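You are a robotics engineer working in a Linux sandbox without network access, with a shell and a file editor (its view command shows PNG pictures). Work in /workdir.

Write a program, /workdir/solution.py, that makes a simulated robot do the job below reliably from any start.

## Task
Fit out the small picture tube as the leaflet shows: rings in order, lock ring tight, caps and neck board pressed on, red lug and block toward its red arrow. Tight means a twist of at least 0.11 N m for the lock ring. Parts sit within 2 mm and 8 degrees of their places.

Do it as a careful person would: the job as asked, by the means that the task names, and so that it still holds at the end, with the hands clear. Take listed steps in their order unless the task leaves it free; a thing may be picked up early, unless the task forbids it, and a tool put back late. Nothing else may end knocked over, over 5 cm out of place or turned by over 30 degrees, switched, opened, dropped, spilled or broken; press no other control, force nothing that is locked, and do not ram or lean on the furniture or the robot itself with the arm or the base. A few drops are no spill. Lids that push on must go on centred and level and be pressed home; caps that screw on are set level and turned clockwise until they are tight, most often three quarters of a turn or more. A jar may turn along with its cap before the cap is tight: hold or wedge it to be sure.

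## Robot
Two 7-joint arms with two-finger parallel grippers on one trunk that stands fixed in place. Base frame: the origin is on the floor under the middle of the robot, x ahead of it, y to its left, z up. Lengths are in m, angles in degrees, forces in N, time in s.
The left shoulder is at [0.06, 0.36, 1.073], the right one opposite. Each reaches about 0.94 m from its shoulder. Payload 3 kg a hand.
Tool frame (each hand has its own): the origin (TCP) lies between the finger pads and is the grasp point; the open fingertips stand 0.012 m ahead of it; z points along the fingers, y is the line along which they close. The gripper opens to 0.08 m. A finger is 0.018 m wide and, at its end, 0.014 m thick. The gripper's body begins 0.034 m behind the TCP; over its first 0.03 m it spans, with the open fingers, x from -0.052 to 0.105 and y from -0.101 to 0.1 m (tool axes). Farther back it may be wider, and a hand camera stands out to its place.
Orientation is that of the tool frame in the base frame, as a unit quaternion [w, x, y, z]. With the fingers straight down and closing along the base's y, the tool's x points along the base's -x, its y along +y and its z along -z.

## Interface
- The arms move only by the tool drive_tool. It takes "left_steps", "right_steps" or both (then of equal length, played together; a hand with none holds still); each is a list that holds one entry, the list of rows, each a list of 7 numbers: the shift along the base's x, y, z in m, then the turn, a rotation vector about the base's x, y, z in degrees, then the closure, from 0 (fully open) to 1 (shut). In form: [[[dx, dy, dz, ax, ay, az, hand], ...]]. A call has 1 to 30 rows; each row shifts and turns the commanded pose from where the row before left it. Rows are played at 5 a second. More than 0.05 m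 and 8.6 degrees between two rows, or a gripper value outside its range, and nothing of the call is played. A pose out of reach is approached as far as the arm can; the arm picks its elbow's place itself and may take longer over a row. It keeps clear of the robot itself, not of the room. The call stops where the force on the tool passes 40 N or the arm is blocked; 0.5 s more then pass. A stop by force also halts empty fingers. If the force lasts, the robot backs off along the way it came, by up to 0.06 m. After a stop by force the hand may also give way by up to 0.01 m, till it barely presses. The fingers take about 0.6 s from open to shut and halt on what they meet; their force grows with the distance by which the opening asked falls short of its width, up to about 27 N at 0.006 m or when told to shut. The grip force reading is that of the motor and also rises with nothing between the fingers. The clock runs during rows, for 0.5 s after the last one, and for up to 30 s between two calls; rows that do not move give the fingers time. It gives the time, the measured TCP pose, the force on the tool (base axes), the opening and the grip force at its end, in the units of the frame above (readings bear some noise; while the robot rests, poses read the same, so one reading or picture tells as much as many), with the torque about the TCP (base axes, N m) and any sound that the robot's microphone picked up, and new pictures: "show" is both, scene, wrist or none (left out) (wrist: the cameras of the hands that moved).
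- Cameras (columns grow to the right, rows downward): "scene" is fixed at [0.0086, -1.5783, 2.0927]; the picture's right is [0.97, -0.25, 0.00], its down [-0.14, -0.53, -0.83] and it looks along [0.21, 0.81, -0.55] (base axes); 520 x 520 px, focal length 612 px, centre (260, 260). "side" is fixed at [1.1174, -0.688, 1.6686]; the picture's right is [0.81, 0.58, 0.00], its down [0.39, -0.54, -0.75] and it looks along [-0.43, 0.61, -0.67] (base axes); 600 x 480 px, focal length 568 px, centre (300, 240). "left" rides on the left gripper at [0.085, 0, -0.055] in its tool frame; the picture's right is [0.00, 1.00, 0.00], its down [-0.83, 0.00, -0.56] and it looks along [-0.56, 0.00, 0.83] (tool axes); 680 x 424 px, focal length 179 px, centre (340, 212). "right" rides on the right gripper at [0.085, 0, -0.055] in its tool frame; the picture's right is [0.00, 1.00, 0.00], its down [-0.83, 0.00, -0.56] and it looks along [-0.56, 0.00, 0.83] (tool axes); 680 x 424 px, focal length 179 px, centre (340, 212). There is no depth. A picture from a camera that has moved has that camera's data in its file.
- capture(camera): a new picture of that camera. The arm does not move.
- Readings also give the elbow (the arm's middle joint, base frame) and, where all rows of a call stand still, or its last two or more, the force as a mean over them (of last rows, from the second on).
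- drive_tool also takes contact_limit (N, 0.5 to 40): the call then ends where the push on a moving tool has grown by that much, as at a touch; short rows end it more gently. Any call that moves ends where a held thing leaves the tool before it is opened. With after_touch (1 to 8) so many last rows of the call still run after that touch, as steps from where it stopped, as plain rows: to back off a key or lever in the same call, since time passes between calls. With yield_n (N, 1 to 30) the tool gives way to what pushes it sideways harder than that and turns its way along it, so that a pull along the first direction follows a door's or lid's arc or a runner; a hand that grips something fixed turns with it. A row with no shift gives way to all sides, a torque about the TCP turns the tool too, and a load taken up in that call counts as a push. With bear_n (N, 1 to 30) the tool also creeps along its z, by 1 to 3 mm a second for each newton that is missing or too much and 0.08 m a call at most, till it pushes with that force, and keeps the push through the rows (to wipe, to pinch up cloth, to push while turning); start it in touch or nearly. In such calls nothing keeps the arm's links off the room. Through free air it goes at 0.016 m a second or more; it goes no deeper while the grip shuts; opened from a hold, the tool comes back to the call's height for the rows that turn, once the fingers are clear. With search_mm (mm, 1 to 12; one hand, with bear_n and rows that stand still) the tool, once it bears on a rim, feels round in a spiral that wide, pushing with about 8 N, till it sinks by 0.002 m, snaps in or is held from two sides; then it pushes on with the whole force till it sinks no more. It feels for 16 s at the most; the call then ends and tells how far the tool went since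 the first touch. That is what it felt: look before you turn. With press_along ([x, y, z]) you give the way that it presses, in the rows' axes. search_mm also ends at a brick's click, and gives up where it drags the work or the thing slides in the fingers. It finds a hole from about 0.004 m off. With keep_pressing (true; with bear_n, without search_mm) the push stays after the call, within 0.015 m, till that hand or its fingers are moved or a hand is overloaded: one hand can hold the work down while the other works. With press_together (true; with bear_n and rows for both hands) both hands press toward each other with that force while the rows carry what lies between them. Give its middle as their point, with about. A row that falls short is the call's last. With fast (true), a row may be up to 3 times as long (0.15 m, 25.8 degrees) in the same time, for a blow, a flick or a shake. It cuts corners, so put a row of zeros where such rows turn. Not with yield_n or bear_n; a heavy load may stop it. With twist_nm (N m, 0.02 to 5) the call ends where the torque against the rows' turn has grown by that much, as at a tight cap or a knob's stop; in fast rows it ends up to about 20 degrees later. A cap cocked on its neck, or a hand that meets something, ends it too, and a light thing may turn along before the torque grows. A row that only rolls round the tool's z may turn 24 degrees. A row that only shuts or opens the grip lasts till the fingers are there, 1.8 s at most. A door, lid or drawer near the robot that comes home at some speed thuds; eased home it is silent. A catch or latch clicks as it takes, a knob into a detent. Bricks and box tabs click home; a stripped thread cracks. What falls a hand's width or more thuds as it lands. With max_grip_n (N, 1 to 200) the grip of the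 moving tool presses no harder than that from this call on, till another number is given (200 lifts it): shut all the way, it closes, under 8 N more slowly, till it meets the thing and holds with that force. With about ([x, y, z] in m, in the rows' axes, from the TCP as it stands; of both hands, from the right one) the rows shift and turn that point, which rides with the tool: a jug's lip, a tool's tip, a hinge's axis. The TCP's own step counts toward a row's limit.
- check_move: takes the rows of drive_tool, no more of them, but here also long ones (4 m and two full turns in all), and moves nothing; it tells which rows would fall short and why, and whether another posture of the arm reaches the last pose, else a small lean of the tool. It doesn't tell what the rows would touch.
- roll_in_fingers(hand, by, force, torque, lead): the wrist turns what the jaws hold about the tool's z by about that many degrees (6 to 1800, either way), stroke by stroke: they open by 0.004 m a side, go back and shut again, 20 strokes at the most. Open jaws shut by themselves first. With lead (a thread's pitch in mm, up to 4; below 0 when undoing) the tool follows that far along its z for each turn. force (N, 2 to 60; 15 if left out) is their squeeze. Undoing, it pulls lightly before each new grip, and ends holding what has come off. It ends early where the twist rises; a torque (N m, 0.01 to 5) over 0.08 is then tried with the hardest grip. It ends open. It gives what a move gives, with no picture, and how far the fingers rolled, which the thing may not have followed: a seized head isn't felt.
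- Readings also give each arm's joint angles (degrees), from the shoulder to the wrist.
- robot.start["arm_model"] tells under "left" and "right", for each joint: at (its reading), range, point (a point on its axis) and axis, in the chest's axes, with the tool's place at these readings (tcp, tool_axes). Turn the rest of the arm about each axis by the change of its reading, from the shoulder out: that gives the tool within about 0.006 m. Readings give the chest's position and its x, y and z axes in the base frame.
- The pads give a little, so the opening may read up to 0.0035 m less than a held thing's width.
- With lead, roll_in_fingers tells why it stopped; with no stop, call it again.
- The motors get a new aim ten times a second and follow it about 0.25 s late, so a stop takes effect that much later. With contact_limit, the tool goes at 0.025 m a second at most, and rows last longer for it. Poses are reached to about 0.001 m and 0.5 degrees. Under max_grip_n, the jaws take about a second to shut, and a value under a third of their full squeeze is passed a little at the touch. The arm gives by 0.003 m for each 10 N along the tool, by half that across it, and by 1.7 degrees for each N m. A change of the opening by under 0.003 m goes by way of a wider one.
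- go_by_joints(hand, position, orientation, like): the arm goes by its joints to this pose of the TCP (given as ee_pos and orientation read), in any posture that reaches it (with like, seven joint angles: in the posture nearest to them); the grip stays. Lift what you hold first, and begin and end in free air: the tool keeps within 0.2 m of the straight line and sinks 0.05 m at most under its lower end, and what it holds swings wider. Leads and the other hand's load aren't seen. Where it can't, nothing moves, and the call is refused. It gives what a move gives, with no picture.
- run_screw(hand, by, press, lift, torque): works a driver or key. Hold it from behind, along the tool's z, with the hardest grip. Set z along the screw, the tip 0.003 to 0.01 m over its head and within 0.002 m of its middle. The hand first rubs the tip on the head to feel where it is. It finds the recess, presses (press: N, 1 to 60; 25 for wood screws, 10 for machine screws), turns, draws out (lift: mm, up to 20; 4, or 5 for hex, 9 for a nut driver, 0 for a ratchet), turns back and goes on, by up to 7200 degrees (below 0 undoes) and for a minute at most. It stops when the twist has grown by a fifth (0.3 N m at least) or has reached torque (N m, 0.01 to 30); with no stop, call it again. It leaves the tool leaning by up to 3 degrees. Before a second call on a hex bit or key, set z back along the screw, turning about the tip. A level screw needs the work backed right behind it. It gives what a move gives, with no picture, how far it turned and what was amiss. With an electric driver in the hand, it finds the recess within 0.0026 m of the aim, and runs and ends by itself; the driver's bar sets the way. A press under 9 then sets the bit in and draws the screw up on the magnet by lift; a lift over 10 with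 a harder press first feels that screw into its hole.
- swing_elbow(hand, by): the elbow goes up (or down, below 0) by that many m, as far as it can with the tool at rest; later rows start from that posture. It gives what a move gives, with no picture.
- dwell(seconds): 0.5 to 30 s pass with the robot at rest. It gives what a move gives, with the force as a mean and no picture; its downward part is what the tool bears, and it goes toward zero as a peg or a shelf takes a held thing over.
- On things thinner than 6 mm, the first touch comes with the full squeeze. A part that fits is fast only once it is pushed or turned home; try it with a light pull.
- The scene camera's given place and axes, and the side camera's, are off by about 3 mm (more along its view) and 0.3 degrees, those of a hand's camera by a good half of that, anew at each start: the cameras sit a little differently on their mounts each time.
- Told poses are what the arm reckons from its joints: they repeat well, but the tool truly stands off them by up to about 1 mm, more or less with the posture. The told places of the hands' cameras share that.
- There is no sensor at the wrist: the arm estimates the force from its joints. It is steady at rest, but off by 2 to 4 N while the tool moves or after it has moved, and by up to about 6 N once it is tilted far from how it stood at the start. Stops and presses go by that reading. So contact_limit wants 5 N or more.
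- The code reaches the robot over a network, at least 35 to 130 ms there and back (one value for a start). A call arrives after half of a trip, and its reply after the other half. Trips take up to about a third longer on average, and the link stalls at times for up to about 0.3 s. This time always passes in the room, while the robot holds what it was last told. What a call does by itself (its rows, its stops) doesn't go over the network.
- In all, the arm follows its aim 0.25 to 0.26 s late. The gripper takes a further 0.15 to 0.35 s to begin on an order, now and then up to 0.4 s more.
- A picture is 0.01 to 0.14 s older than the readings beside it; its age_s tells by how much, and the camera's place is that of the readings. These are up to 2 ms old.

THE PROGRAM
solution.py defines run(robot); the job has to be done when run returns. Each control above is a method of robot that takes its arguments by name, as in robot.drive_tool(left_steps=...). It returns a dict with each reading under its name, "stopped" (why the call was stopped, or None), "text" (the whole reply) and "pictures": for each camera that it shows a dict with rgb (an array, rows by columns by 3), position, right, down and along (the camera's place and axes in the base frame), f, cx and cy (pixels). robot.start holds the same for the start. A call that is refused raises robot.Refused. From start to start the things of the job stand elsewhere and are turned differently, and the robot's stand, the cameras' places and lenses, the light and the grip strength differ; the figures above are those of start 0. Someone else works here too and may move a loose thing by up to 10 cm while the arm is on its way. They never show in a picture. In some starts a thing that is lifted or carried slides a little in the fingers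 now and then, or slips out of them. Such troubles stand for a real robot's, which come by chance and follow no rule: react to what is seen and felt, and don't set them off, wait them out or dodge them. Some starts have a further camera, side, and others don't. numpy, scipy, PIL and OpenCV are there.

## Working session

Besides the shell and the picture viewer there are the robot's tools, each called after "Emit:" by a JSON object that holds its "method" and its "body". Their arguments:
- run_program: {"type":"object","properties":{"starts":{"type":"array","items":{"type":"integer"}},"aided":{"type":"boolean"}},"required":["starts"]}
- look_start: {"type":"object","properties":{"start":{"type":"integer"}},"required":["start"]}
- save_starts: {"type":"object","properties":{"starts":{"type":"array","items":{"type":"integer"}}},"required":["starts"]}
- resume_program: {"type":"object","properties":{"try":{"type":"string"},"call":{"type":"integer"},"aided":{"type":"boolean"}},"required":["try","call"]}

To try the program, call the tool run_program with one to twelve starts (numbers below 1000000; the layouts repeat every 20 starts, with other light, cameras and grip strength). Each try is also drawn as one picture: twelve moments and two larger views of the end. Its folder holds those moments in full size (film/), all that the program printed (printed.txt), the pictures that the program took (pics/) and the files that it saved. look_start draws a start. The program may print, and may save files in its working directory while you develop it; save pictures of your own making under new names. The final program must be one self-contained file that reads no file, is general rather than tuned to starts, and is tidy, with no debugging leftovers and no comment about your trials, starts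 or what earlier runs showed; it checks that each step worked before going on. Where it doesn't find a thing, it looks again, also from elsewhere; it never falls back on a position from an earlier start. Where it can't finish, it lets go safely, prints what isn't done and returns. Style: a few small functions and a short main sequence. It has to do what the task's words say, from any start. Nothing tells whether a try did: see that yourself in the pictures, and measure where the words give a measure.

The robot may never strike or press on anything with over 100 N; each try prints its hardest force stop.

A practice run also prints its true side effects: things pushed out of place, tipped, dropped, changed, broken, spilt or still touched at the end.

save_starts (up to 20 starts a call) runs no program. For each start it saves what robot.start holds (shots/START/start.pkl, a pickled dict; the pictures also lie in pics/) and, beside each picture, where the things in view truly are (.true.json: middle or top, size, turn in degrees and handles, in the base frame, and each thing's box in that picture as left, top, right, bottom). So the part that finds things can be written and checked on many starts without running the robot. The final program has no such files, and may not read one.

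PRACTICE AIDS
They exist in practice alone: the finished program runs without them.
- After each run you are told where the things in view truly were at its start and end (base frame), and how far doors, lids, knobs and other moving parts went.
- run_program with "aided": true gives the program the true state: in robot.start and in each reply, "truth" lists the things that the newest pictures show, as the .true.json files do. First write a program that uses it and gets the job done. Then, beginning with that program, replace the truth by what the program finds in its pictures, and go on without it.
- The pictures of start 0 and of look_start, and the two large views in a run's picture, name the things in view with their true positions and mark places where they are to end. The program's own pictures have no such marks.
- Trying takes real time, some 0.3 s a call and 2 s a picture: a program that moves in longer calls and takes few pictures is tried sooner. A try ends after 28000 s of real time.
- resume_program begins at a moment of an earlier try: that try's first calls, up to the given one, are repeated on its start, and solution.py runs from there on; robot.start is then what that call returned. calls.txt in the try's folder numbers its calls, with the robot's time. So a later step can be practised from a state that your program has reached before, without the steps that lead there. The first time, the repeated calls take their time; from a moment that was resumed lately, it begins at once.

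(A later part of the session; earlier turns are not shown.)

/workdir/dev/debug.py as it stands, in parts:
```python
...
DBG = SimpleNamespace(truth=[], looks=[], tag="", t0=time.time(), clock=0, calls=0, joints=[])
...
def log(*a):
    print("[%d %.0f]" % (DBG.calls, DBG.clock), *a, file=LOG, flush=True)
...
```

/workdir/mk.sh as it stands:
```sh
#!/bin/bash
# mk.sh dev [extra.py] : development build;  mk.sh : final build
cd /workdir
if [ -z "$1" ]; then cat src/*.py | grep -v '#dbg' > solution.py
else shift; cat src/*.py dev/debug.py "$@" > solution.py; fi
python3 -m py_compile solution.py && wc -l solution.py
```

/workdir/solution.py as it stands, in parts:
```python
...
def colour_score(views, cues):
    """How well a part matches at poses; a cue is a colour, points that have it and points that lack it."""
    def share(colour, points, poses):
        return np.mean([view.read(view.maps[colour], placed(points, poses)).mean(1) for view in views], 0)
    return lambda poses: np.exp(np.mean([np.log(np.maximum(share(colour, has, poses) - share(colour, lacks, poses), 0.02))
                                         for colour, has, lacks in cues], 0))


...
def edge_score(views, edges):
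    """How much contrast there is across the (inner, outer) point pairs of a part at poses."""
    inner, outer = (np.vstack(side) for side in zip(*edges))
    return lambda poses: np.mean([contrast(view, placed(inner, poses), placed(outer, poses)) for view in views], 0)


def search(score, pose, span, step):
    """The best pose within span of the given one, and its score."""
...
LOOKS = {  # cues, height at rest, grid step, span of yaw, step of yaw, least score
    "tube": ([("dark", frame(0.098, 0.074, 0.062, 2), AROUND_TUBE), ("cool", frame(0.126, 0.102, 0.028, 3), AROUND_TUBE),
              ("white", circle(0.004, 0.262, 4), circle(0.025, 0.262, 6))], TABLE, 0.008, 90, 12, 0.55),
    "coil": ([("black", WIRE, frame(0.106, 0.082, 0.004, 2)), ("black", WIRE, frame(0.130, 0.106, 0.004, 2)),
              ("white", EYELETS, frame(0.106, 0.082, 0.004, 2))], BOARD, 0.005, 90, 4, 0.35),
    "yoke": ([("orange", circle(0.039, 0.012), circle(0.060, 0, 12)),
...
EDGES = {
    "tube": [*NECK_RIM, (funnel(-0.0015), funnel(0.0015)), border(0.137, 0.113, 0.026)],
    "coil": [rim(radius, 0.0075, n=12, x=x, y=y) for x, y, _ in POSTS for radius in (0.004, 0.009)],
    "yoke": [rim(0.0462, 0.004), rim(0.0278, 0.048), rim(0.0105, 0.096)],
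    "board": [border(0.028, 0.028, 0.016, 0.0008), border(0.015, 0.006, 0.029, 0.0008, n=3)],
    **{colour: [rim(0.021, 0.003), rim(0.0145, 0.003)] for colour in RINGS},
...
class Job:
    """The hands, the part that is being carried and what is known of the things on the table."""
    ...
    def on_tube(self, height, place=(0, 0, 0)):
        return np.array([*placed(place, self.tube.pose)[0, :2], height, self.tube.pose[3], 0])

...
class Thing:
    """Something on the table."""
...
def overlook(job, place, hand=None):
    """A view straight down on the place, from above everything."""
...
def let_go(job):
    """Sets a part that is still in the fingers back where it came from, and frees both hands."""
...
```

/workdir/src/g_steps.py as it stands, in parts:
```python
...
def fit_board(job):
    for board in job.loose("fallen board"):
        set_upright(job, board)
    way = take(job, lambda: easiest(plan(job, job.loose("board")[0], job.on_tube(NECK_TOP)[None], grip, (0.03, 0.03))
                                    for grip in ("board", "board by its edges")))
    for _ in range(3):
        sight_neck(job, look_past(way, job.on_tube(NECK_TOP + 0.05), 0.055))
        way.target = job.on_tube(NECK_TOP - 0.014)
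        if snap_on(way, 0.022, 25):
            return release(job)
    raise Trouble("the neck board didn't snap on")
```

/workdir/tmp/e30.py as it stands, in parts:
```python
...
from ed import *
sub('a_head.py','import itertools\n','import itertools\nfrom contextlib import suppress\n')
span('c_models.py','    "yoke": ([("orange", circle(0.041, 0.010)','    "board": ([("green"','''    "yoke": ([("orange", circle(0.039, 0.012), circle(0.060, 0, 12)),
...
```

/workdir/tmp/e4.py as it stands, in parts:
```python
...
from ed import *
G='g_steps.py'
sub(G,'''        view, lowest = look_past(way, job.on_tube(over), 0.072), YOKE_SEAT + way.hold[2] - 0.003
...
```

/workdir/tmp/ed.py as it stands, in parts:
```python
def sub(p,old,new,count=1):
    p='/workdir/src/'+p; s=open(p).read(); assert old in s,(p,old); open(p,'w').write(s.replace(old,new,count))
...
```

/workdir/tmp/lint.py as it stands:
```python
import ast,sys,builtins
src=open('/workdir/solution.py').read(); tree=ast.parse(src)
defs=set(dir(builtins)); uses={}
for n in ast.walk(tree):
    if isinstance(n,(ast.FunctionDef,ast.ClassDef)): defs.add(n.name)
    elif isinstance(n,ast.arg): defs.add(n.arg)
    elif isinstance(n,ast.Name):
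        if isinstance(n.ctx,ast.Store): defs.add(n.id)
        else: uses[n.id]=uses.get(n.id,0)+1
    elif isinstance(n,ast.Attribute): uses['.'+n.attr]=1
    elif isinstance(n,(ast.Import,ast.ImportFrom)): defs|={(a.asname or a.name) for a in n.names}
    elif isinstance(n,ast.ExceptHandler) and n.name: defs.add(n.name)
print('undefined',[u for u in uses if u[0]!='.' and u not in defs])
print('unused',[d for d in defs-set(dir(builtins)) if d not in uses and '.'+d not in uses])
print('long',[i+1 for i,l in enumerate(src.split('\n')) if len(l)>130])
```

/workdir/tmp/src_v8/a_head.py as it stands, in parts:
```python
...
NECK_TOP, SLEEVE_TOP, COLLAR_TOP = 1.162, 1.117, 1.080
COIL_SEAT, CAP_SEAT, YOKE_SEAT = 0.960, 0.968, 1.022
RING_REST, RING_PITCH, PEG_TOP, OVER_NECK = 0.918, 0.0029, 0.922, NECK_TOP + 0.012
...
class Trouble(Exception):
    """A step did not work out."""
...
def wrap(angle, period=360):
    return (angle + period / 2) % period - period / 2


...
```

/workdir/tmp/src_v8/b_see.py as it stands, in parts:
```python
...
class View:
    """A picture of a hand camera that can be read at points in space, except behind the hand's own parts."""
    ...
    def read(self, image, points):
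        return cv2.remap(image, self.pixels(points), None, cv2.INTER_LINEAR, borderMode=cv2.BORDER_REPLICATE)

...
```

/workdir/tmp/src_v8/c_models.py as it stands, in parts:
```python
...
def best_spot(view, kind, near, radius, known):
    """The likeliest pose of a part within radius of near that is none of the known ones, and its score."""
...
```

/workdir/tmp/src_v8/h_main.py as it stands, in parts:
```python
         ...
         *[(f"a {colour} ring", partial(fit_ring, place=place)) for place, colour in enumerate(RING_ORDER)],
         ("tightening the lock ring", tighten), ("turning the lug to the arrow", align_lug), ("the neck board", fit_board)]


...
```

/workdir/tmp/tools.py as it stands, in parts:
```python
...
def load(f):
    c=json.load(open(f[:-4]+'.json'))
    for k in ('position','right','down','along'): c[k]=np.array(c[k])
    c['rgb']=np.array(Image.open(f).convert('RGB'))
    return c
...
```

View /workdir/runs/033_start120/film.png

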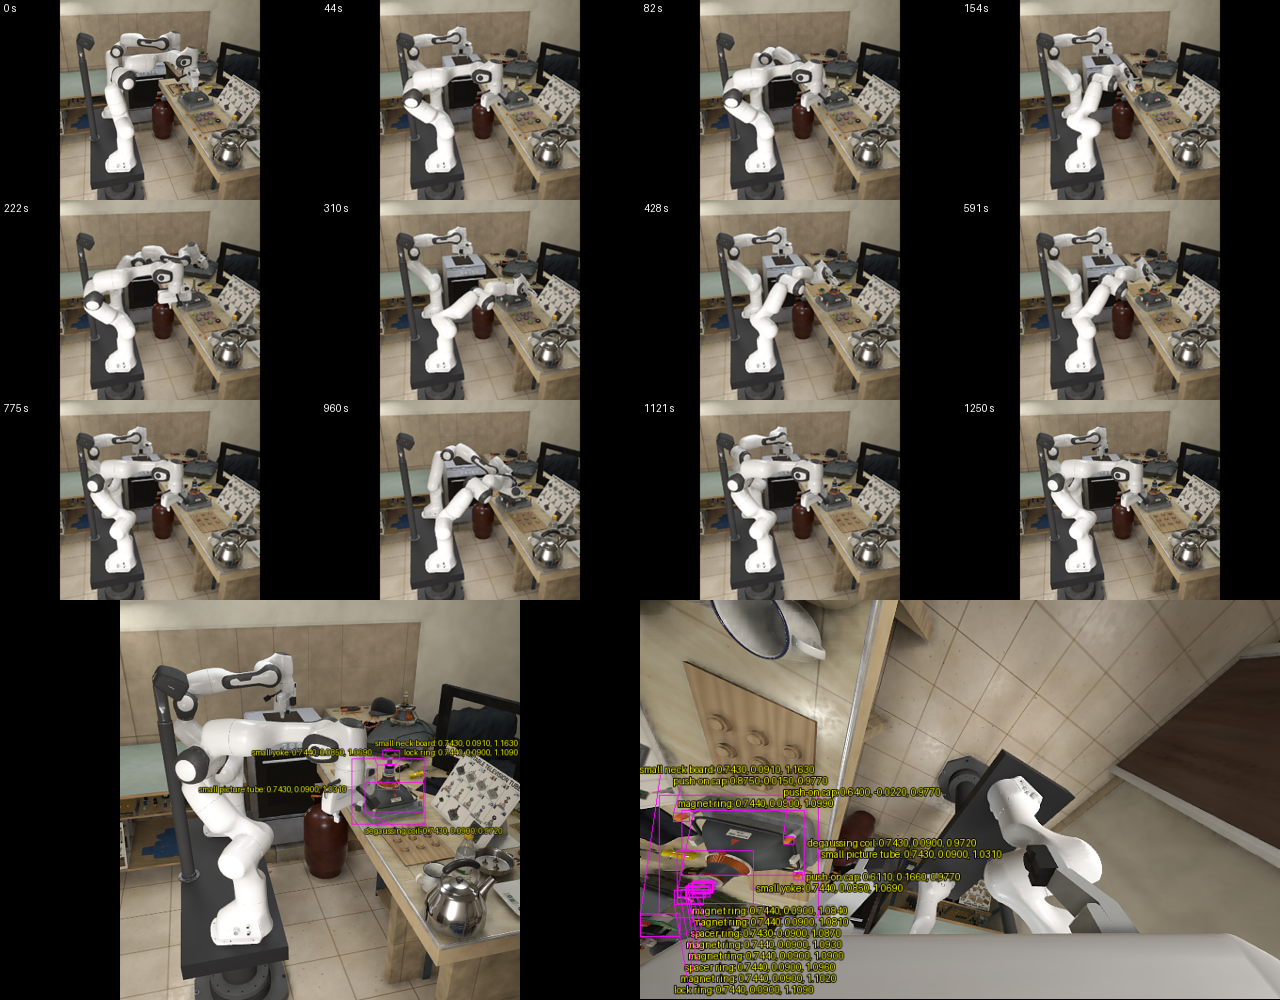

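View /workdir/runs/033_start125/film.png

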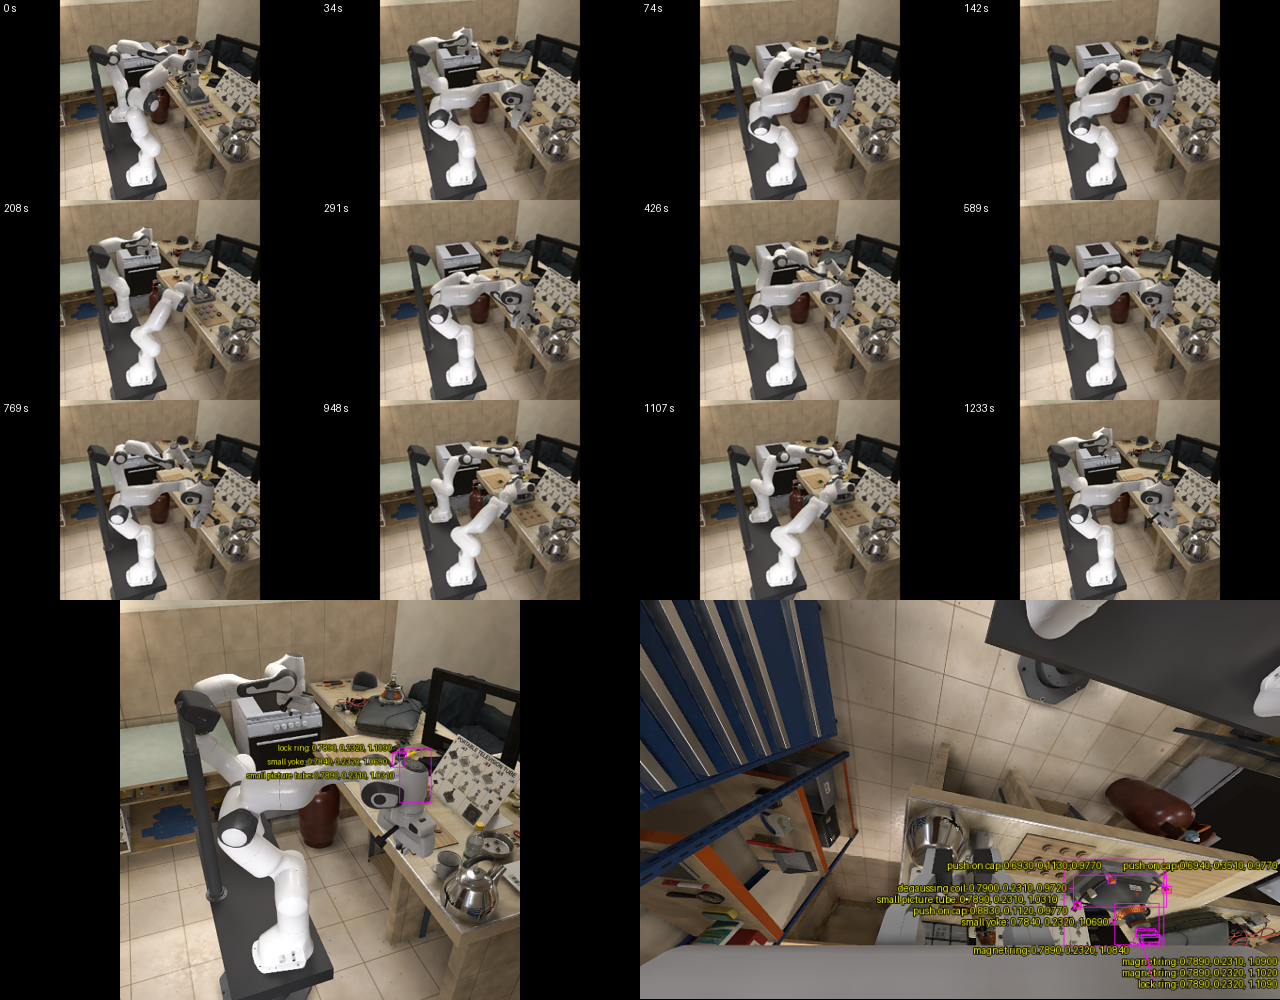

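```bash
cd /workdir; ls runs/033_start120 runs/033_start120/film; tail -5 runs/033_start120/calls.txt | cut -c1-300; cat runs/033_start125/printed.txt; head -50 runs/033_start125/calls.txt | cut -c1-140
```

```text
runs/033_start120:
calls.txt
film
film.png
pics
printed.txt
solution.py

runs/033_start120/film:
00_0s.png
01_44s.png
02_82s.png
03_154s.png
04_222s.png
05_310s.png
06_428s.png
07_591s.png
08_775s.png
09_960s.png
10_1121s.png
11_1250s.png
752 1244.3 s drive_tool
753 1245.1 s drive_tool
754 1248.7 s drive_tool
755 1249.5 s drive_tool
756 1250.5 s drive_tool
All done.
1 1.4 s drive_tool
2 4.8 s drive_tool
3 6.3 s drive_tool
4 7.1 s drive_tool
5 12.7 s drive_tool
6 13.4 s drive_tool
7 14.5 s dwell
8 14.5 s capture
9 15.5 s drive_tool
10 17.0 s drive_tool
11 17.8 s drive_tool
12 18.9 s dwell
13 18.9 s capture
14 19.9 s drive_tool
15 21.1 s drive_tool
16 21.8 s drive_tool
17 22.9 s dwell
18 22.9 s capture
19 23.8 s drive_tool
20 25.4 s drive_tool
21 26.9 s drive_tool
22 28.0 s dwell
23 28.1 s capture
24 29.0 s drive_tool
25 32.1 s drive_tool
26 32.9 s drive_tool
27 33.7 s drive_tool
28 40.3 s drive_tool
29 41.4 s drive_tool
30 42.2 s drive_tool
31 43.3 s dwell
32 43.3 s capture
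33 45.3 s drive_tool
34 48.9 s drive_tool
35 49.6 s drive_tool
36 50.4 s drive_tool
37 54.5 s drive_tool
38 55.3 s drive_tool
39 56.3 s dwell
40 56.4 s capture
41 58.0 s drive_tool
42 61.0 s drive_tool
43 61.8 s drive_tool
44 62.8 s dwell
45 62.9 s capture
46 68.4 s drive_tool
47 69.4 s dwell
48 69.5 s capture
49 71.7 s drive_tool
50 72.8 s dwell
```

```bash
cd /workdir && cat > tmp/when.py <<'EOF'
exec(open('/workdir/tmp/off.py').read())
run=sys.argv[1]
fs=sorted([f for f in glob.glob(run+'/pics/*t.png')],key=lambda f:int(f.split('/')[-1].split('_')[0]))
for f in fs[:int(sys.argv[2])]:
    p=load(f); v=View(p,np.array(p['position']))
    pose,s=best_spot(v,'tube',np.array([0.75,0.23]),0.09,[])
    print(f.split('/')[-1],np.round(p['position'],2),pose.round(3),'%.2f'%s)
EOF
python3 tmp/when.py runs/033_start125 20; grep -n capture runs/033_start125/calls.txt | head -18 | cut -d: -f2 | tr '\n' ';'
python3 - <<'EOF'
from PIL import Image, ImageDraw
import glob
S=[120,121,124,125,129,131,132,133,134,136,137,139]
out=Image.new('RGB',(4*330,3*300))
for i,s in enumerate(S):
    f=sorted(glob.glob(f'/workdir/runs/033_start{s}/film/11_*'))[0]
    im=Image.open(f); w,h=im.size
    c=im.crop((int(w*.52),int(h*.30),int(w*.52)+143,int(h*.30)+130)).resize((330,300),Image.LANCZOS)
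    ImageDraw.Draw(c).text((3,3),str(s),fill='yellow'); out.paste(c,(i%4*330,i//4*300))
print(im.size); out.save('/workdir/tmp/ends033.png')
EOF
```

```text
000_left.png [0.41 0.24 1.23] [  0.729   0.234   0.9   -93.75    0.   ] 0.22
000_right.png [ 0.38 -0.13  1.33] [ 0.736  0.225  0.9   79.125  0.   ] 0.62
010_left.png [0.52 0.2  1.32] [ 0.697  0.239  0.9   25.125  0.   ] 0.62
016_left.png [0.68 0.2  1.32] [  0.801   0.232   0.9   -92.625   0.   ] 0.82
022_left.png [0.76 0.23 1.32] [  0.802   0.231   0.9   -90.      0.   ] 0.91
028_left.png [0.8  0.23 1.32] [  0.8    0.23   0.9  -89.25   0.  ] 0.94
039_right.png [ 0.76 -0.05  1.32] [  0.799   0.232   0.9   -94.875   0.   ] 0.54
049_left.png [0.68 0.05 1.32] [  0.799   0.229   0.9   -83.625   0.   ] 0.72
055_left.png [0.76 0.53 1.32] [  0.802   0.234   0.9   -93.75    0.   ] 0.65
059_left.png [0.67 0.59 1.21] [ 0.832  0.324  0.9   22.875  0.   ] 0.09
062_left.png [0.7  0.78 1.01] [  0.831   0.273   0.9   -48.      0.   ] 0.14
076_left.png [0.81 0.44 1.08] [ 0.782  0.229  0.9   33.     0.   ] 0.19
088_left.png [0.8  0.23 1.32] [  0.798   0.23    0.9   -91.125   0.   ] 0.92
094_left.png [ 0.59 -0.04  1.07] [  0.673   0.147   0.9   -53.25    0.   ] 0.27
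098_left.png [ 0.64 -0.14  1.05] [  0.804   0.142   0.9   -90.      0.   ] 0.18
112_left.png [0.92 0.1  1.11] [ 0.794  0.162  0.9   72.     0.   ] 0.13
129_right.png [ 0.69 -0.24  1.07] [  0.831   0.15    0.9   -66.75    0.   ] 0.05
132_right.png [ 0.8  -0.26  1.05] [   0.851    0.133    0.9   -104.25     0.   ] 0.05
147_right.png [0.73 0.13 1.11] [ 0.83   0.164  0.9   -1.875  0.   ] 0.22
164_left.png [ 0.6  -0.08  1.07] [ 0.828  0.254  0.9   48.75   0.   ] 0.29
8 14.5 s capture;13 18.9 s capture;18 22.9 s capture;23 28.1 s capture;32 43.3 s capture;40 56.4 s capture;45 62.9 s capture;48 69.5 s capture;51 72.8 s capture;62 87.2 s capture;72 103.6 s capture;77 125.2 s capture;80 128.0 s capture;92 143.9 s capture;106 175.5 s capture;109 178.2 s capture;122 195.2 s capture;137 231.0 s capture;(640, 400)
```

View /workdir/tmp/ends033.png

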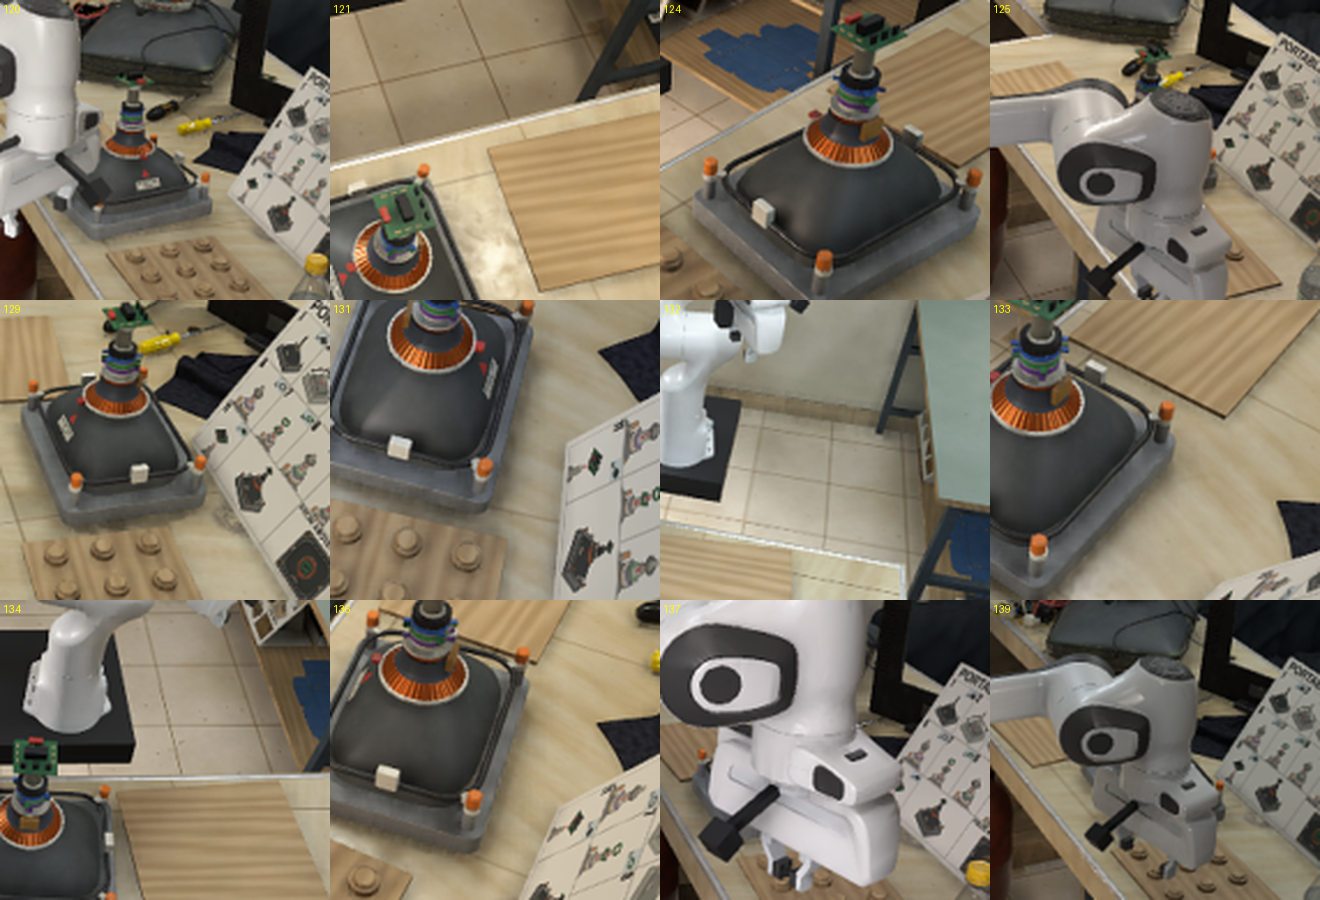

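```bash
cd /workdir && python3 - <<'EOF'
from PIL import Image, ImageDraw
import glob
out=Image.new('RGB',(1280,1200))
for i,s in enumerate([131,132,136,137,139]):
    f=sorted(glob.glob(f'/workdir/runs/033_start{s}/film/11_*'))[0]
    c=Image.open(f); ImageDraw.Draw(c).text((3,3),str(s),fill='yellow'); out.paste(c,(i%2*640,i//2*400))
c=Image.open('/workdir/runs/033_start125/pics/010_left.png').resize((640,400)); ImageDraw.Draw(c).text((3,3),'125 at 14 s',fill='yellow'); out.paste(c,(640,800))
out.save('/workdir/tmp/ends033b.png')
EOF
for s in 120 121 124 125 129 131 132 133 134 136 137 139; do echo -n "$s: "; ls runs/033_start$s/pics | grep -c png; done | tr '\n' ' '; ls runs/033_start137/pics | tail -4
```

```text
120: 77 121: 82 124: 76 125: 72 129: 76 131: 73 132: 67 133: 99 134: 72 136: 87 137: 102 139: 71 947_left.json
947_left.png
959_left.json
959_left.png
```

View /workdir/tmp/ends033b.png

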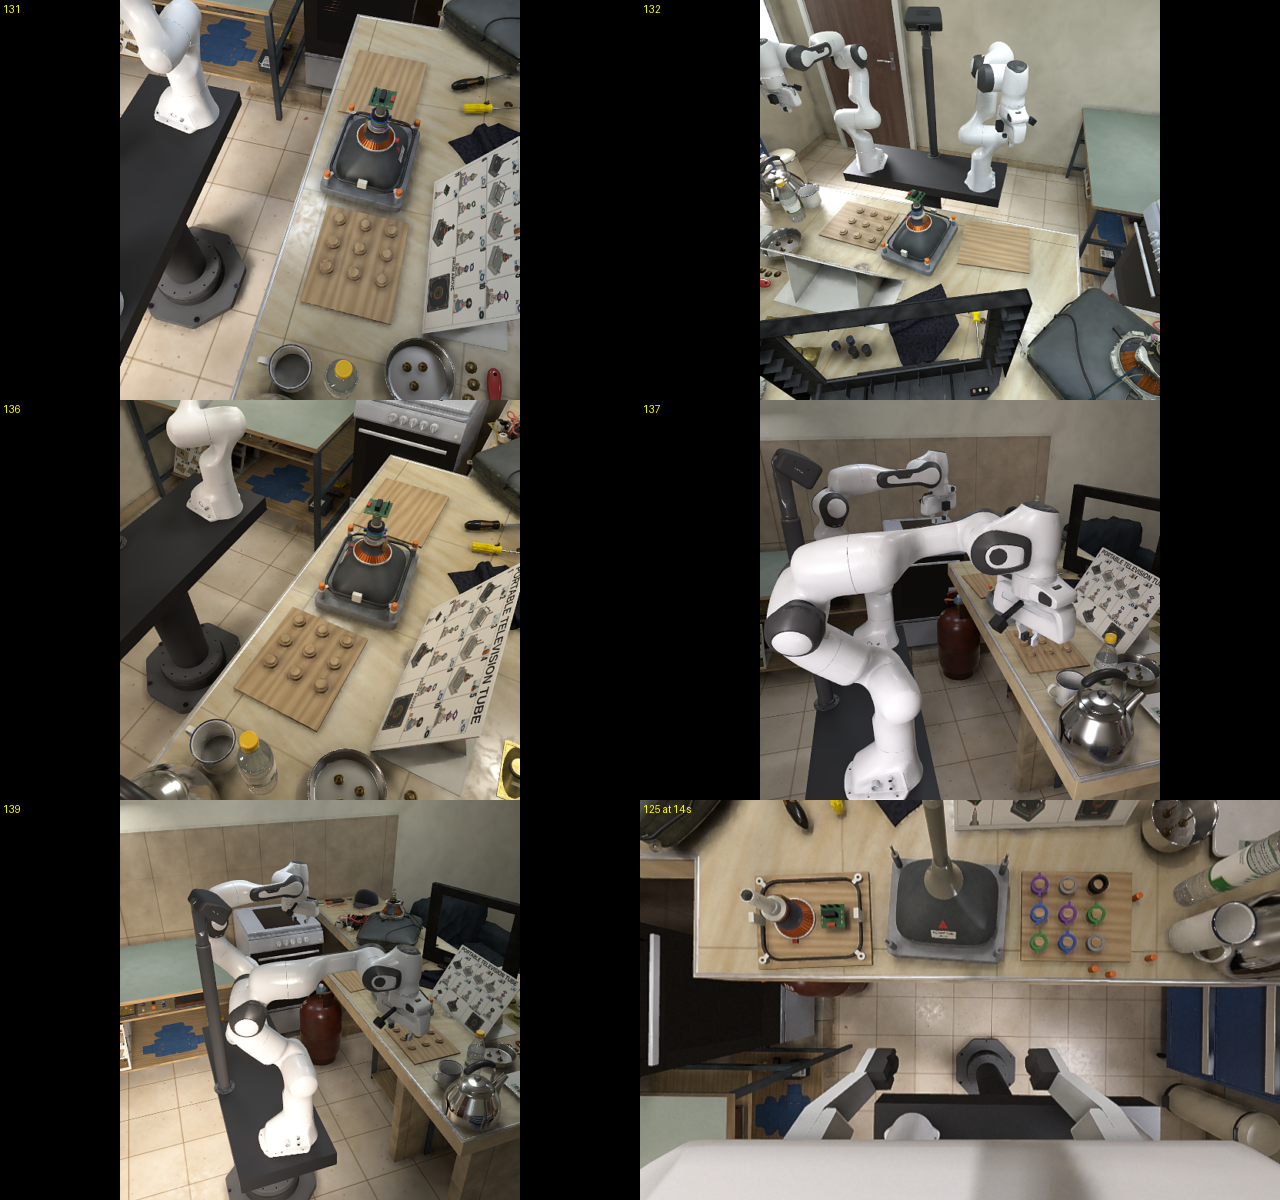

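```bash
cd /workdir && cat > tmp/e2.py <<'EOF'
exec(open('/workdir/tmp/off.py').read())
out=Image.new('RGB',(1280,1200))
for i,s in enumerate([137,139]):
    im=Image.open(f'runs/033_start{s}/film.png').crop((640,600,1280,1000)); ImageDraw.Draw(im).text((3,3),str(s)+' end',fill='yellow'); out.paste(im,(i*640,0))
    f=sorted(glob.glob(f'runs/033_start{s}/pics/*t.png'),key=lambda f:int(f.split('/')[-1].split('_')[0]))[-1]
    im=Image.open(f).crop((20,0,660,400)); ImageDraw.Draw(im).text((3,3),str(s)+' last picture',fill='yellow'); out.paste(im,(i*640,400))
fs=sorted(glob.glob('runs/033_start120/pics/*t.png'),key=lambda f:int(f.split('/')[-1].split('_')[0]))
print([(f.split('/')[-1],np.round(load(f)['position'],2).tolist()) for f in fs[-16:]])
top_=[f for f in fs if load(f)['position'][2]>1.3 and abs(load(f)['position'][0]-0.743)<0.02 and abs(load(f)['position'][1]-0.09)<0.02][-1]
im=Image.open(top_).crop((180,100,500,300)).resize((640,400),Image.BICUBIC); out.paste(im,(0,800))
im=Image.open(fs[-2]).crop((20,0,660,400)); out.paste(im,(640,800))
out.save('tmp/ends033c.png')
EOF
python3 tmp/e2.py
```

```text
[('549_left.png', [0.74, 0.09, 1.32]), ('695_left.png', [0.74, 0.09, 1.32]), ('704_right.png', [0.76, -0.02, 1.32]), ('712_left.png', [0.75, 0.09, 1.32]), ('726_left.png', [0.75, 0.09, 1.32]), ('735_right.png', [0.76, -0.02, 1.32]), ('743_left.png', [0.7, 0.31, 1.1]), ('746_left.png', [0.82, 0.35, 0.99]), ('763_left.png', [0.74, 0.09, 1.32]), ('768_left.png', [0.61, 0.35, 1.32]), ('776_left.png', [0.74, 0.35, 1.07]), ('779_left.png', [0.65, 0.41, 1.07]), ('782_left.png', [0.65, 0.3, 1.07]), ('787_left.png', [0.65, 0.31, 1.1]), ('790_left.png', [0.77, 0.36, 0.99]), ('802_left.png', [0.72, 0.14, 1.26])]
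```

View /workdir/tmp/ends033c.png

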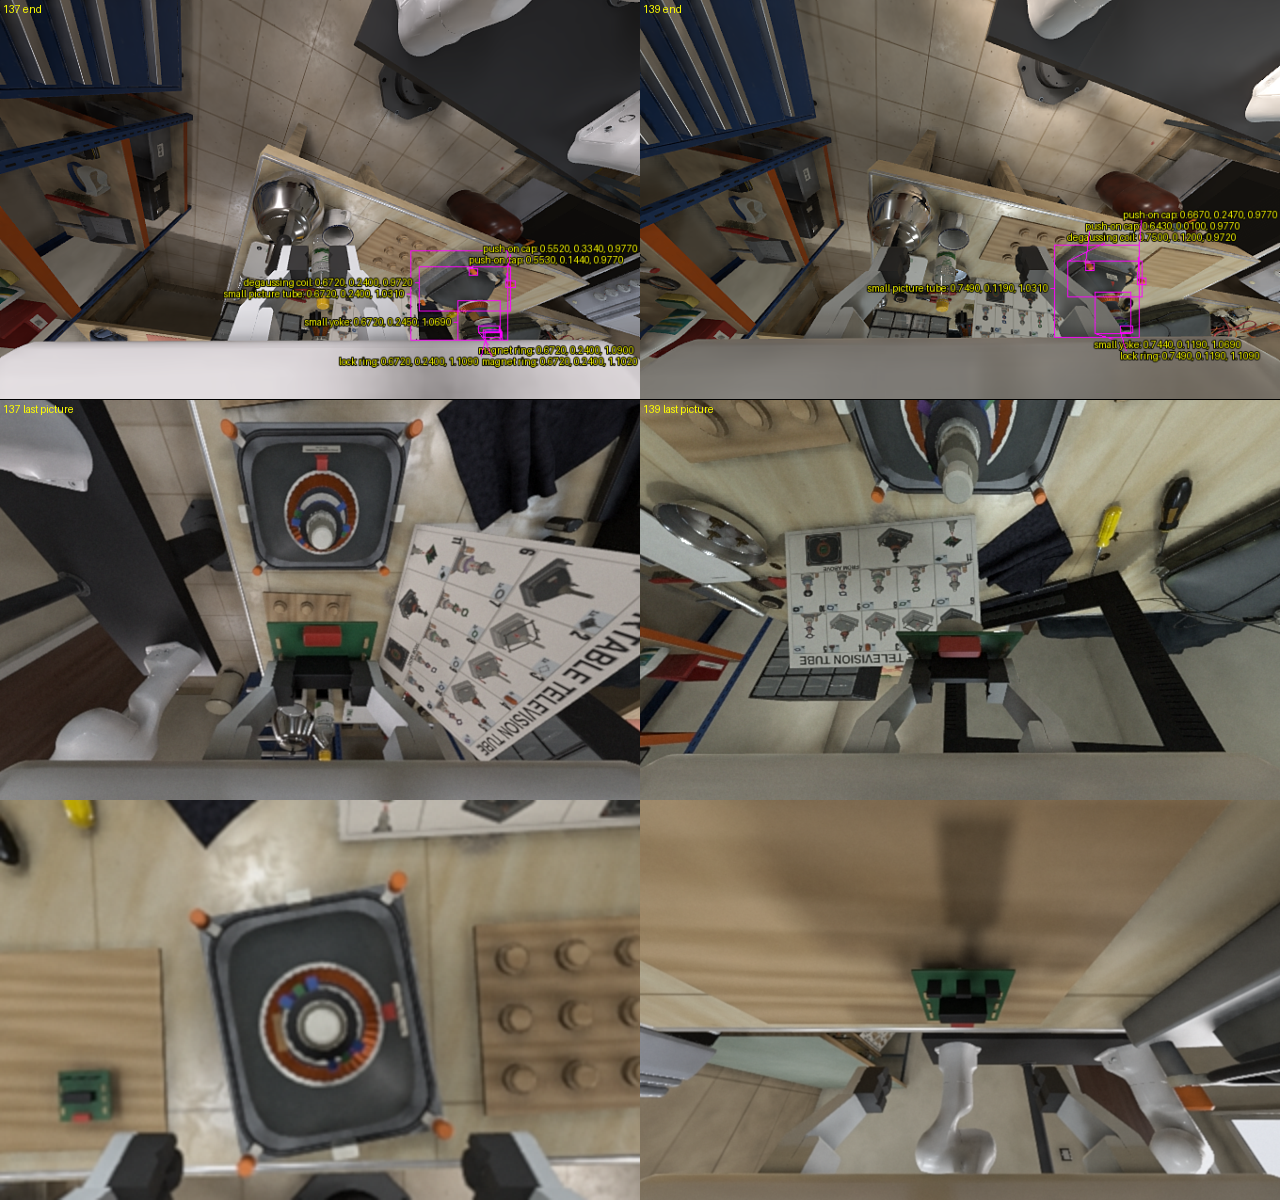

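```bash
cd /workdir && ls dev; head -40 dev/$(ls dev | grep -v -E 'debug|flip|lean' | head -1); tail -14 runs/033_start137/calls.txt; tail -14 runs/033_start139/calls.txt
```

```text
base.py
debug.py
drop.py
drop2.py
e1.py
e10.py
e2.py
e3.py
e4.py
e5.py
e6.py
e7.py
e8.py
e9.py
flip.py
lean.py
m1.py
m2.py
t1.py
import numpy as np, cv2, pickle, time
from scipy.spatial.transform import Rotation as Rot
from PIL import Image
np.set_printoptions(precision=4,suppress=True,linewidth=200)
def R_of(q): return Rot.from_quat([q[1],q[2],q[3],q[0]])
DOWN = R_of([0,0,1,0])
def tool(yaw=0,pitch=0,roll=0):
    return Rot.from_euler('ZYX',[yaw,-pitch,roll],degrees=True)*DOWN
def rz(a): return Rot.from_euler('z',a,degrees=True)
CAM=np.array([0.085,0,-0.055])
class Arm:
    def __init__(s,robot,name):
        s.r=robot; s.n=name; s.last=robot.start; s.grip=0.0 if robot.start[name+'_finger_gap']>0.079 else 1.0
        s.sync()
    def sync(s): s.cp=s.p; s.cR=s.R
    @property
    def p(s): return np.array(s.last[s.n+'_ee_pos'])
    @property
    def R(s): return R_of(s.last[s.n+'_orientation'])
    def ang(s,R=None):
        y,p,r=((s.cR if R is None else R)*DOWN.inv()).as_euler('ZYX',degrees=True)
        c=50 if s.n=='right' else -50
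        c+=np.degrees(np.arctan2(s.p[1]-(0.36 if s.n=='left' else -0.36),s.p[0]-0.06))
        return np.array([(y-c+180)%360-180+c,-p,r])
    def drive(s,rows,**k):
        s.last=s.r.drive_tool(**{s.n+'_steps':[[list(map(float,r)) for r in rows]]},**k)
        for r in rows: s.cp=s.cp+np.array(r[:3]); s.cR=Rot.from_rotvec(r[3:6],degrees=True)*s.cR
        if s.last['stopped'] or set(k)-{'contact_limit','max_grip_n','show'}: s.sync()
        ex=[x[:160] for x in s.last["text"].split("\n") if not x.startswith(SKIP)]
        if ex: print("  >>",ex)
        return s.last
    def go(s,p,ang=None,step=0.04,turn=8,grip=None,**k):
        if grip is not None: s.grip=grip
        a0=s.ang(); a1=a0 if ang is None else np.array(list(ang)+[0]*(3-len(ang)),float)
        p=np.array(p,float); d=p-s.cp
        n=max(1,int(np.ceil(max(np.linalg.norm(d)/step,np.linalg.norm(a1-a0)/turn))))
        Rs=[s.cR]+[tool(*(a0+(a1-a0)*(i+1)/n)) for i in range(n)]
        rows=[list(d/n)+list((Rs[i+1]*Rs[i].inv()).as_rotvec(degrees=True))+[s.grip] for i in range(n)]
        while rows:
            r=s.drive(rows[:30],**k); rows=rows[30:]
896 1452.1 s drive_tool
897 1453.1 s drive_tool
898 1454.2 s dwell
899 1454.3 s capture
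900 1455.3 s drive_tool
901 1457.0 s drive_tool
902 1464.3 s drive_tool
903 1465.8 s drive_tool
904 1466.6 s drive_tool
905 1468.3 s drive_tool
906 1469.1 s drive_tool
907 1471.9 s drive_tool
908 1472.7 s drive_tool
909 1474.0 s drive_tool
694 1115.7 s dwell
695 1115.8 s capture
696 1117.6 s drive_tool
697 1119.1 s drive_tool
698 1119.8 s drive_tool
699 1121.5 s drive_tool
700 1124.7 s drive_tool
701 1126.2 s drive_tool
702 1126.9 s drive_tool
703 1128.3 s drive_tool
704 1129.0 s drive_tool
705 1132.4 s drive_tool
706 1133.2 s drive_tool
707 1134.5 s drive_tool
```

```bash
cd /workdir && cp solution.py tmp/solution_033.py && python3 - <<'EOF'
import sys; sys.path.insert(0,'/workdir/tmp')
from ed import *
sub('g_steps.py','''    raise Trouble("the neck board didn't snap on")
''','''    raise Trouble("the neck board didn't snap on")


def check_board(job):
    """Sees that the neck board has stayed on the neck, with its red block toward the arrow."""
    seat = job.on_tube(BOARD_SEAT)
    view = overlook(job, seat, job.last_way.hand)
    pose, score = search(colour_score([view], LOOKS["board"][0]), seat, (0.004, 0.004, 0, 180, 0), (0.002, 0.002, 1, 5, 1))
    pose, _ = search(edge_score([view], EDGES["board"]), pose, (0.002, 0.002, 0, 12, 0), (0.001, 0.001, 1, 1, 1))
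    log("board on", pose - seat, score)  #dbg
    if score < 0.22 or abs(wrap(pose[3] - seat[3])) > 8:
        raise Trouble("its red block isn't seen toward the arrow")
''')
sub('g_steps.py','job.on_tube(NECK_TOP - 0.014)','job.on_tube(BOARD_SEAT)')
sub('a_head.py','COIL_SEAT, CAP_SEAT, YOKE_SEAT = 0.960, 0.968, 1.022','COIL_SEAT, CAP_SEAT, YOKE_SEAT, BOARD_SEAT = 0.960, 0.968, 1.022, 1.148')
sub('h_main.py','''("turning the lug to the arrow", align_lug), ("the neck board", fit_board)]''','''("turning the lug to the arrow", align_lug),
         ("the neck board", fit_board), ("checking the neck board", check_board)]''')
EOF
cat > dev/last.py <<'EOF'


def run(robot):
    robot.start["pictures"] = {n: robot.capture(camera=n)["pictures"][n] for n in ("left", "right")}
    job = Job(robot); DBG.job = job
    left = job.hands[0].pose
    pose = (0.672, 0.24, 0.9, 180, 0) if robot.start["clock"] > 1300 else (0.749, 0.119, 0.9, -96, 0)
    job.tube = Thing("tube", pose); job.parts = [job.tube]
    job.last_way = SimpleNamespace(hand=job.hands[0])
    print(left, job.hands[0].camera)
    try:
        check_board(job)
    except Trouble as t:
        print("trouble", t)
    let_go(job)
    print(open("log.txt").read())
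EOF
./mk.sh dev dev/last.py
```

```text
1624 solution.py
```

Emit:
{"method": "resume_program", "body": {"try": "033_start139", "call": 702}}

```text
start 139: the program ran to its end; ended at 1143 s after 12 calls; force stops 0; side effects: none; picture: runs/034_start139/film.png
truly, at the start (base frame, m): small picture tube middle [0.75, 0.118, 1.031], turned -96.0 degrees; degaussing coil middle [0.662, 0.451, 0.92], turned -86.0 degrees; small yoke middle [0.658, 0.493, 0.955], turned -86.0 degrees; magnet ring middle [0.68, -0.153, 0.919], turned -9.0 degrees; magnet ring middle [0.748, -0.085, 0.919], turned 0.0 degrees; spacer ring middle [0.612, -0.221, 0.919], turned -90.0 degrees; magnet ring middle [0.612, -0.085, 0.919], turned -9.0 degrees; magnet ring middle [0.68, -0.221, 0.919], turned 0.0 degrees; spacer ring middle [0.748, -0.153, 0.919], turned -90.0 degrees; magnet ring middle [0.68, -0.085, 0.919], turned -9.0 degrees; magnet ring middle [0.612, -0.153, 0.919], turned 0.0 degrees; push-on cap middle [0.733, -0.391, 0.908], turned -106.0 degrees; push-on cap middle [0.787, -0.273, 0.916], turned 139.0 degrees; push-on cap middle [0.585, -0.354, 0.908], turned 75.0 degrees; push-on cap middle [0.547, -0.014, 0.908], turned -177.0 degrees; lock ring middle [0.748, -0.221, 0.923], turned -90.0 degrees
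truly, at the end (base frame, m): small picture tube middle [0.749, 0.119, 1.031], turned -96.0 degrees; degaussing coil middle [0.75, 0.12, 0.972], turned -96.0 degrees; small yoke middle [0.744, 0.119, 1.069], turned -97.0 degrees; magnet ring middle [0.75, 0.118, 1.081], turned 55.0 degrees; magnet ring middle [0.749, 0.119, 1.084], turned -38.0 degrees; spacer ring middle [0.749, 0.119, 1.087], turned -60.0 degrees; magnet ring middle [0.749, 0.119, 1.09], turned -53.0 degrees; magnet ring middle [0.749, 0.119, 1.093], turned 15.0 degrees; spacer ring middle [0.75, 0.119, 1.096], turned -76.0 degrees; magnet ring middle [0.749, 0.119, 1.102], turned -41.0 degrees; magnet ring middle [0.749, 0.119, 1.099], turned 15.0 degrees; push-on cap middle [0.643, 0.01, 0.977], turned 16.0 degrees; push-on cap middle [0.832, -0.009, 0.977], turned 154.0 degrees; push-on cap middle [0.667, 0.247, 0.977], turned 176.0 degrees; push-on cap middle [0.856, 0.228, 0.977], turned -145.0 degrees; lock ring middle [0.749, 0.119, 1.109], turned -72.0 degrees
[ 0.7501  0.1186  1.2034 -5.7946 25.7847] [ 0.0842 -0.0002 -0.0555]
[5 1136] board on [-0.004   0.001   0.     -0.1562  0.    ] 0.67365825
```

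Emit:
{"method": "resume_program", "body": {"try": "033_start137", "call": 905}}

```text
start 137: the program crashed; ended at 1474 s after 4 calls; force stops 0; side effects: none; picture: runs/035_start137/film.png
truly, at the start (base frame, m): small picture tube middle [0.678, 0.24, 1.031], turned -180.0 degrees; degaussing coil middle [0.624, 0.52, 0.92], turned -85.0 degrees; small yoke middle [0.62, 0.562, 0.955], turned -85.0 degrees; magnet ring middle [0.636, -0.048, 0.919], turned -11.0 degrees; magnet ring middle [0.706, 0.018, 0.919], turned -2.0 degrees; spacer ring middle [0.566, -0.113, 0.919], turned -92.0 degrees; magnet ring middle [0.57, 0.023, 0.919], turned -11.0 degrees; magnet ring middle [0.634, -0.115, 0.919], turned -2.0 degrees; spacer ring middle [0.704, -0.05, 0.919], turned -92.0 degrees; magnet ring middle [0.638, 0.02, 0.919], turned -11.0 degrees; magnet ring middle [0.568, -0.045, 0.919], turned -2.0 degrees; push-on cap middle [0.499, -0.076, 0.908], turned -41.0 degrees; push-on cap middle [0.633, -0.162, 0.916], turned -125.0 degrees; push-on cap middle [0.601, -0.223, 0.908], turned 3.0 degrees; push-on cap middle [0.71, -0.226, 0.908], turned 178.0 degrees; lock ring middle [0.702, -0.118, 0.923], turned -92.0 degrees
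truly, at the end (base frame, m): small picture tube middle [0.685, 0.24, 1.031], turned 175.0 degrees; degaussing coil middle [0.685, 0.241, 0.972], turned -5.0 degrees; small yoke middle [0.683, 0.245, 1.069], turned -162.0 degrees; magnet ring middle [0.685, 0.24, 1.081], turned -21.0 degrees; magnet ring middle [0.706, 0.018, 0.919], turned -2.0 degrees; spacer ring middle [0.566, -0.113, 0.919], turned -92.0 degrees; magnet ring middle [0.57, 0.023, 0.919], turned -11.0 degrees; magnet ring middle [0.634, -0.115, 0.919], turned -2.0 degrees; spacer ring middle [0.704, -0.05, 0.919], turned -92.0 degrees; magnet ring middle [0.638, 0.02, 0.919], turned -11.0 degrees; magnet ring middle [0.568, -0.045, 0.919], turned -2.0 degrees; push-on cap middle [0.811, 0.325, 0.977], turned -84.0 degrees; push-on cap middle [0.558, 0.156, 0.977], turned -41.0 degrees; push-on cap middle [0.574, 0.345, 0.977], turned 161.0 degrees; lock ring middle [0.702, -0.118, 0.923], turned -92.0 degrees; small neck board middle [0.629, 0.46, 0.923], turned -85.0 degrees
[  0.6917   0.2253   1.1866 -62.9904   6.2508] [ 0.0832 -0.0012 -0.054 ]
trouble the robot refused: row 1 steps farther than a row can; nothing moved
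Traceback (most recent call last):
  File "solution.py", line 458, in call
    self.reply = getattr(self.robot, control)(**arguments)
                 ~~~~~~~~~~~~~~~~~~~~~~~~~~~~^^^^^^^^^^^^^
Refused: row 1 steps farther than a row can; nothing moved

During handling of the above exception, another exception occurred:

Traceback (most recent call last):
  File "solution.py", line 1623, in run
    let_go(job)
    ~~~~~~^^^^^
  File "solution.py", line 1049, in let_go
    hand.grip(min(hand.read("finger_gap") + FINGER_ROOM, 0.08))
    ~~~~~~~~~^^^^^^^^^^^^^^^^^^^^^^^^^^^^^^^^^^^^^^^^^^^^^^^^^^
  File "solution.py", line 579, in grip
    self.drive([self.aim] * 2, max_grip_n=force)
    ~~~~~~~~~~^^^^^^^^^^^^^^^^^^^^^^^^^^^^^^^^^^
  File "solution.py", line 514, in drive
    self.call("drive_tool", **{self.name + "_steps": [rows.tolist()]}, **options)
    ~~~~~~~~~^^^^^^^^^^^^^^^^^^^^^^^^^^^^^^^^^^^^^^^^^^^^^^^^^^^^^^^^^^^^^^^^^^^^
  File "solution.py", line 460, in call
    raise Trouble(f"the robot refused: {refusal}")
<run_path>.Trouble: the robot refused: row 1 steps farther than a row can; nothing moved
```

```bash
cd /workdir && ./mk.sh && python3 tmp/lint.py; rm -rf tmp/src_v9; cp -r src tmp/src_v9; diff tmp/solution_033.py solution.py; ls runs/034_start139/pics | tail; python3 - <<'EOF'
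from PIL import Image
import glob
f=sorted(glob.glob('/workdir/runs/034_start139/pics/*left.png'),key=lambda f:int(f.split('/')[-1].split('_')[0]))[-1]
Image.open(f).crop((200,110,480,310)).resize((700,500),Image.BICUBIC).save('/workdir/tmp/b139.png')
EOF
```

```text
1527 solution.py
undefined []
unused ['run', '__init__', '_']
long []
17c17
< COIL_SEAT, CAP_SEAT, YOKE_SEAT = 0.960, 0.968, 1.022
---
> COIL_SEAT, CAP_SEAT, YOKE_SEAT, BOARD_SEAT = 0.960, 0.968, 1.022, 1.148
1481c1481
<         way.target = job.on_tube(NECK_TOP - 0.014)
---
>         way.target = job.on_tube(BOARD_SEAT)
1486a1487,1496
> def check_board(job):
>     """Sees that the neck board has stayed on the neck, with its red block toward the arrow."""
>     seat = job.on_tube(BOARD_SEAT)
>     view = overlook(job, seat, job.last_way.hand)
>     pose, score = search(colour_score([view], LOOKS["board"][0]), seat, (0.004, 0.004, 0, 180, 0), (0.002, 0.002, 1, 5, 1))
>     pose, _ = search(edge_score([view], EDGES["board"]), pose, (0.002, 0.002, 0, 12, 0), (0.001, 0.001, 1, 1, 1))
>     if score < 0.22 or abs(wrap(pose[3] - seat[3])) > 8:
>         raise Trouble("its red block isn't seen toward the arrow")
> 
> 
1491c1501,1502
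<          ("tightening the lock ring", tighten), ("turning the lug to the arrow", align_lug), ("the neck board", fit_board)]
---
>          ("tightening the lock ring", tighten), ("turning the lug to the arrow", align_lug),
>          ("the neck board", fit_board), ("checking the neck board", check_board)]
761_left.json
761_left.png
762_right.json
762_right.png
767_left.json
767_left.png
```

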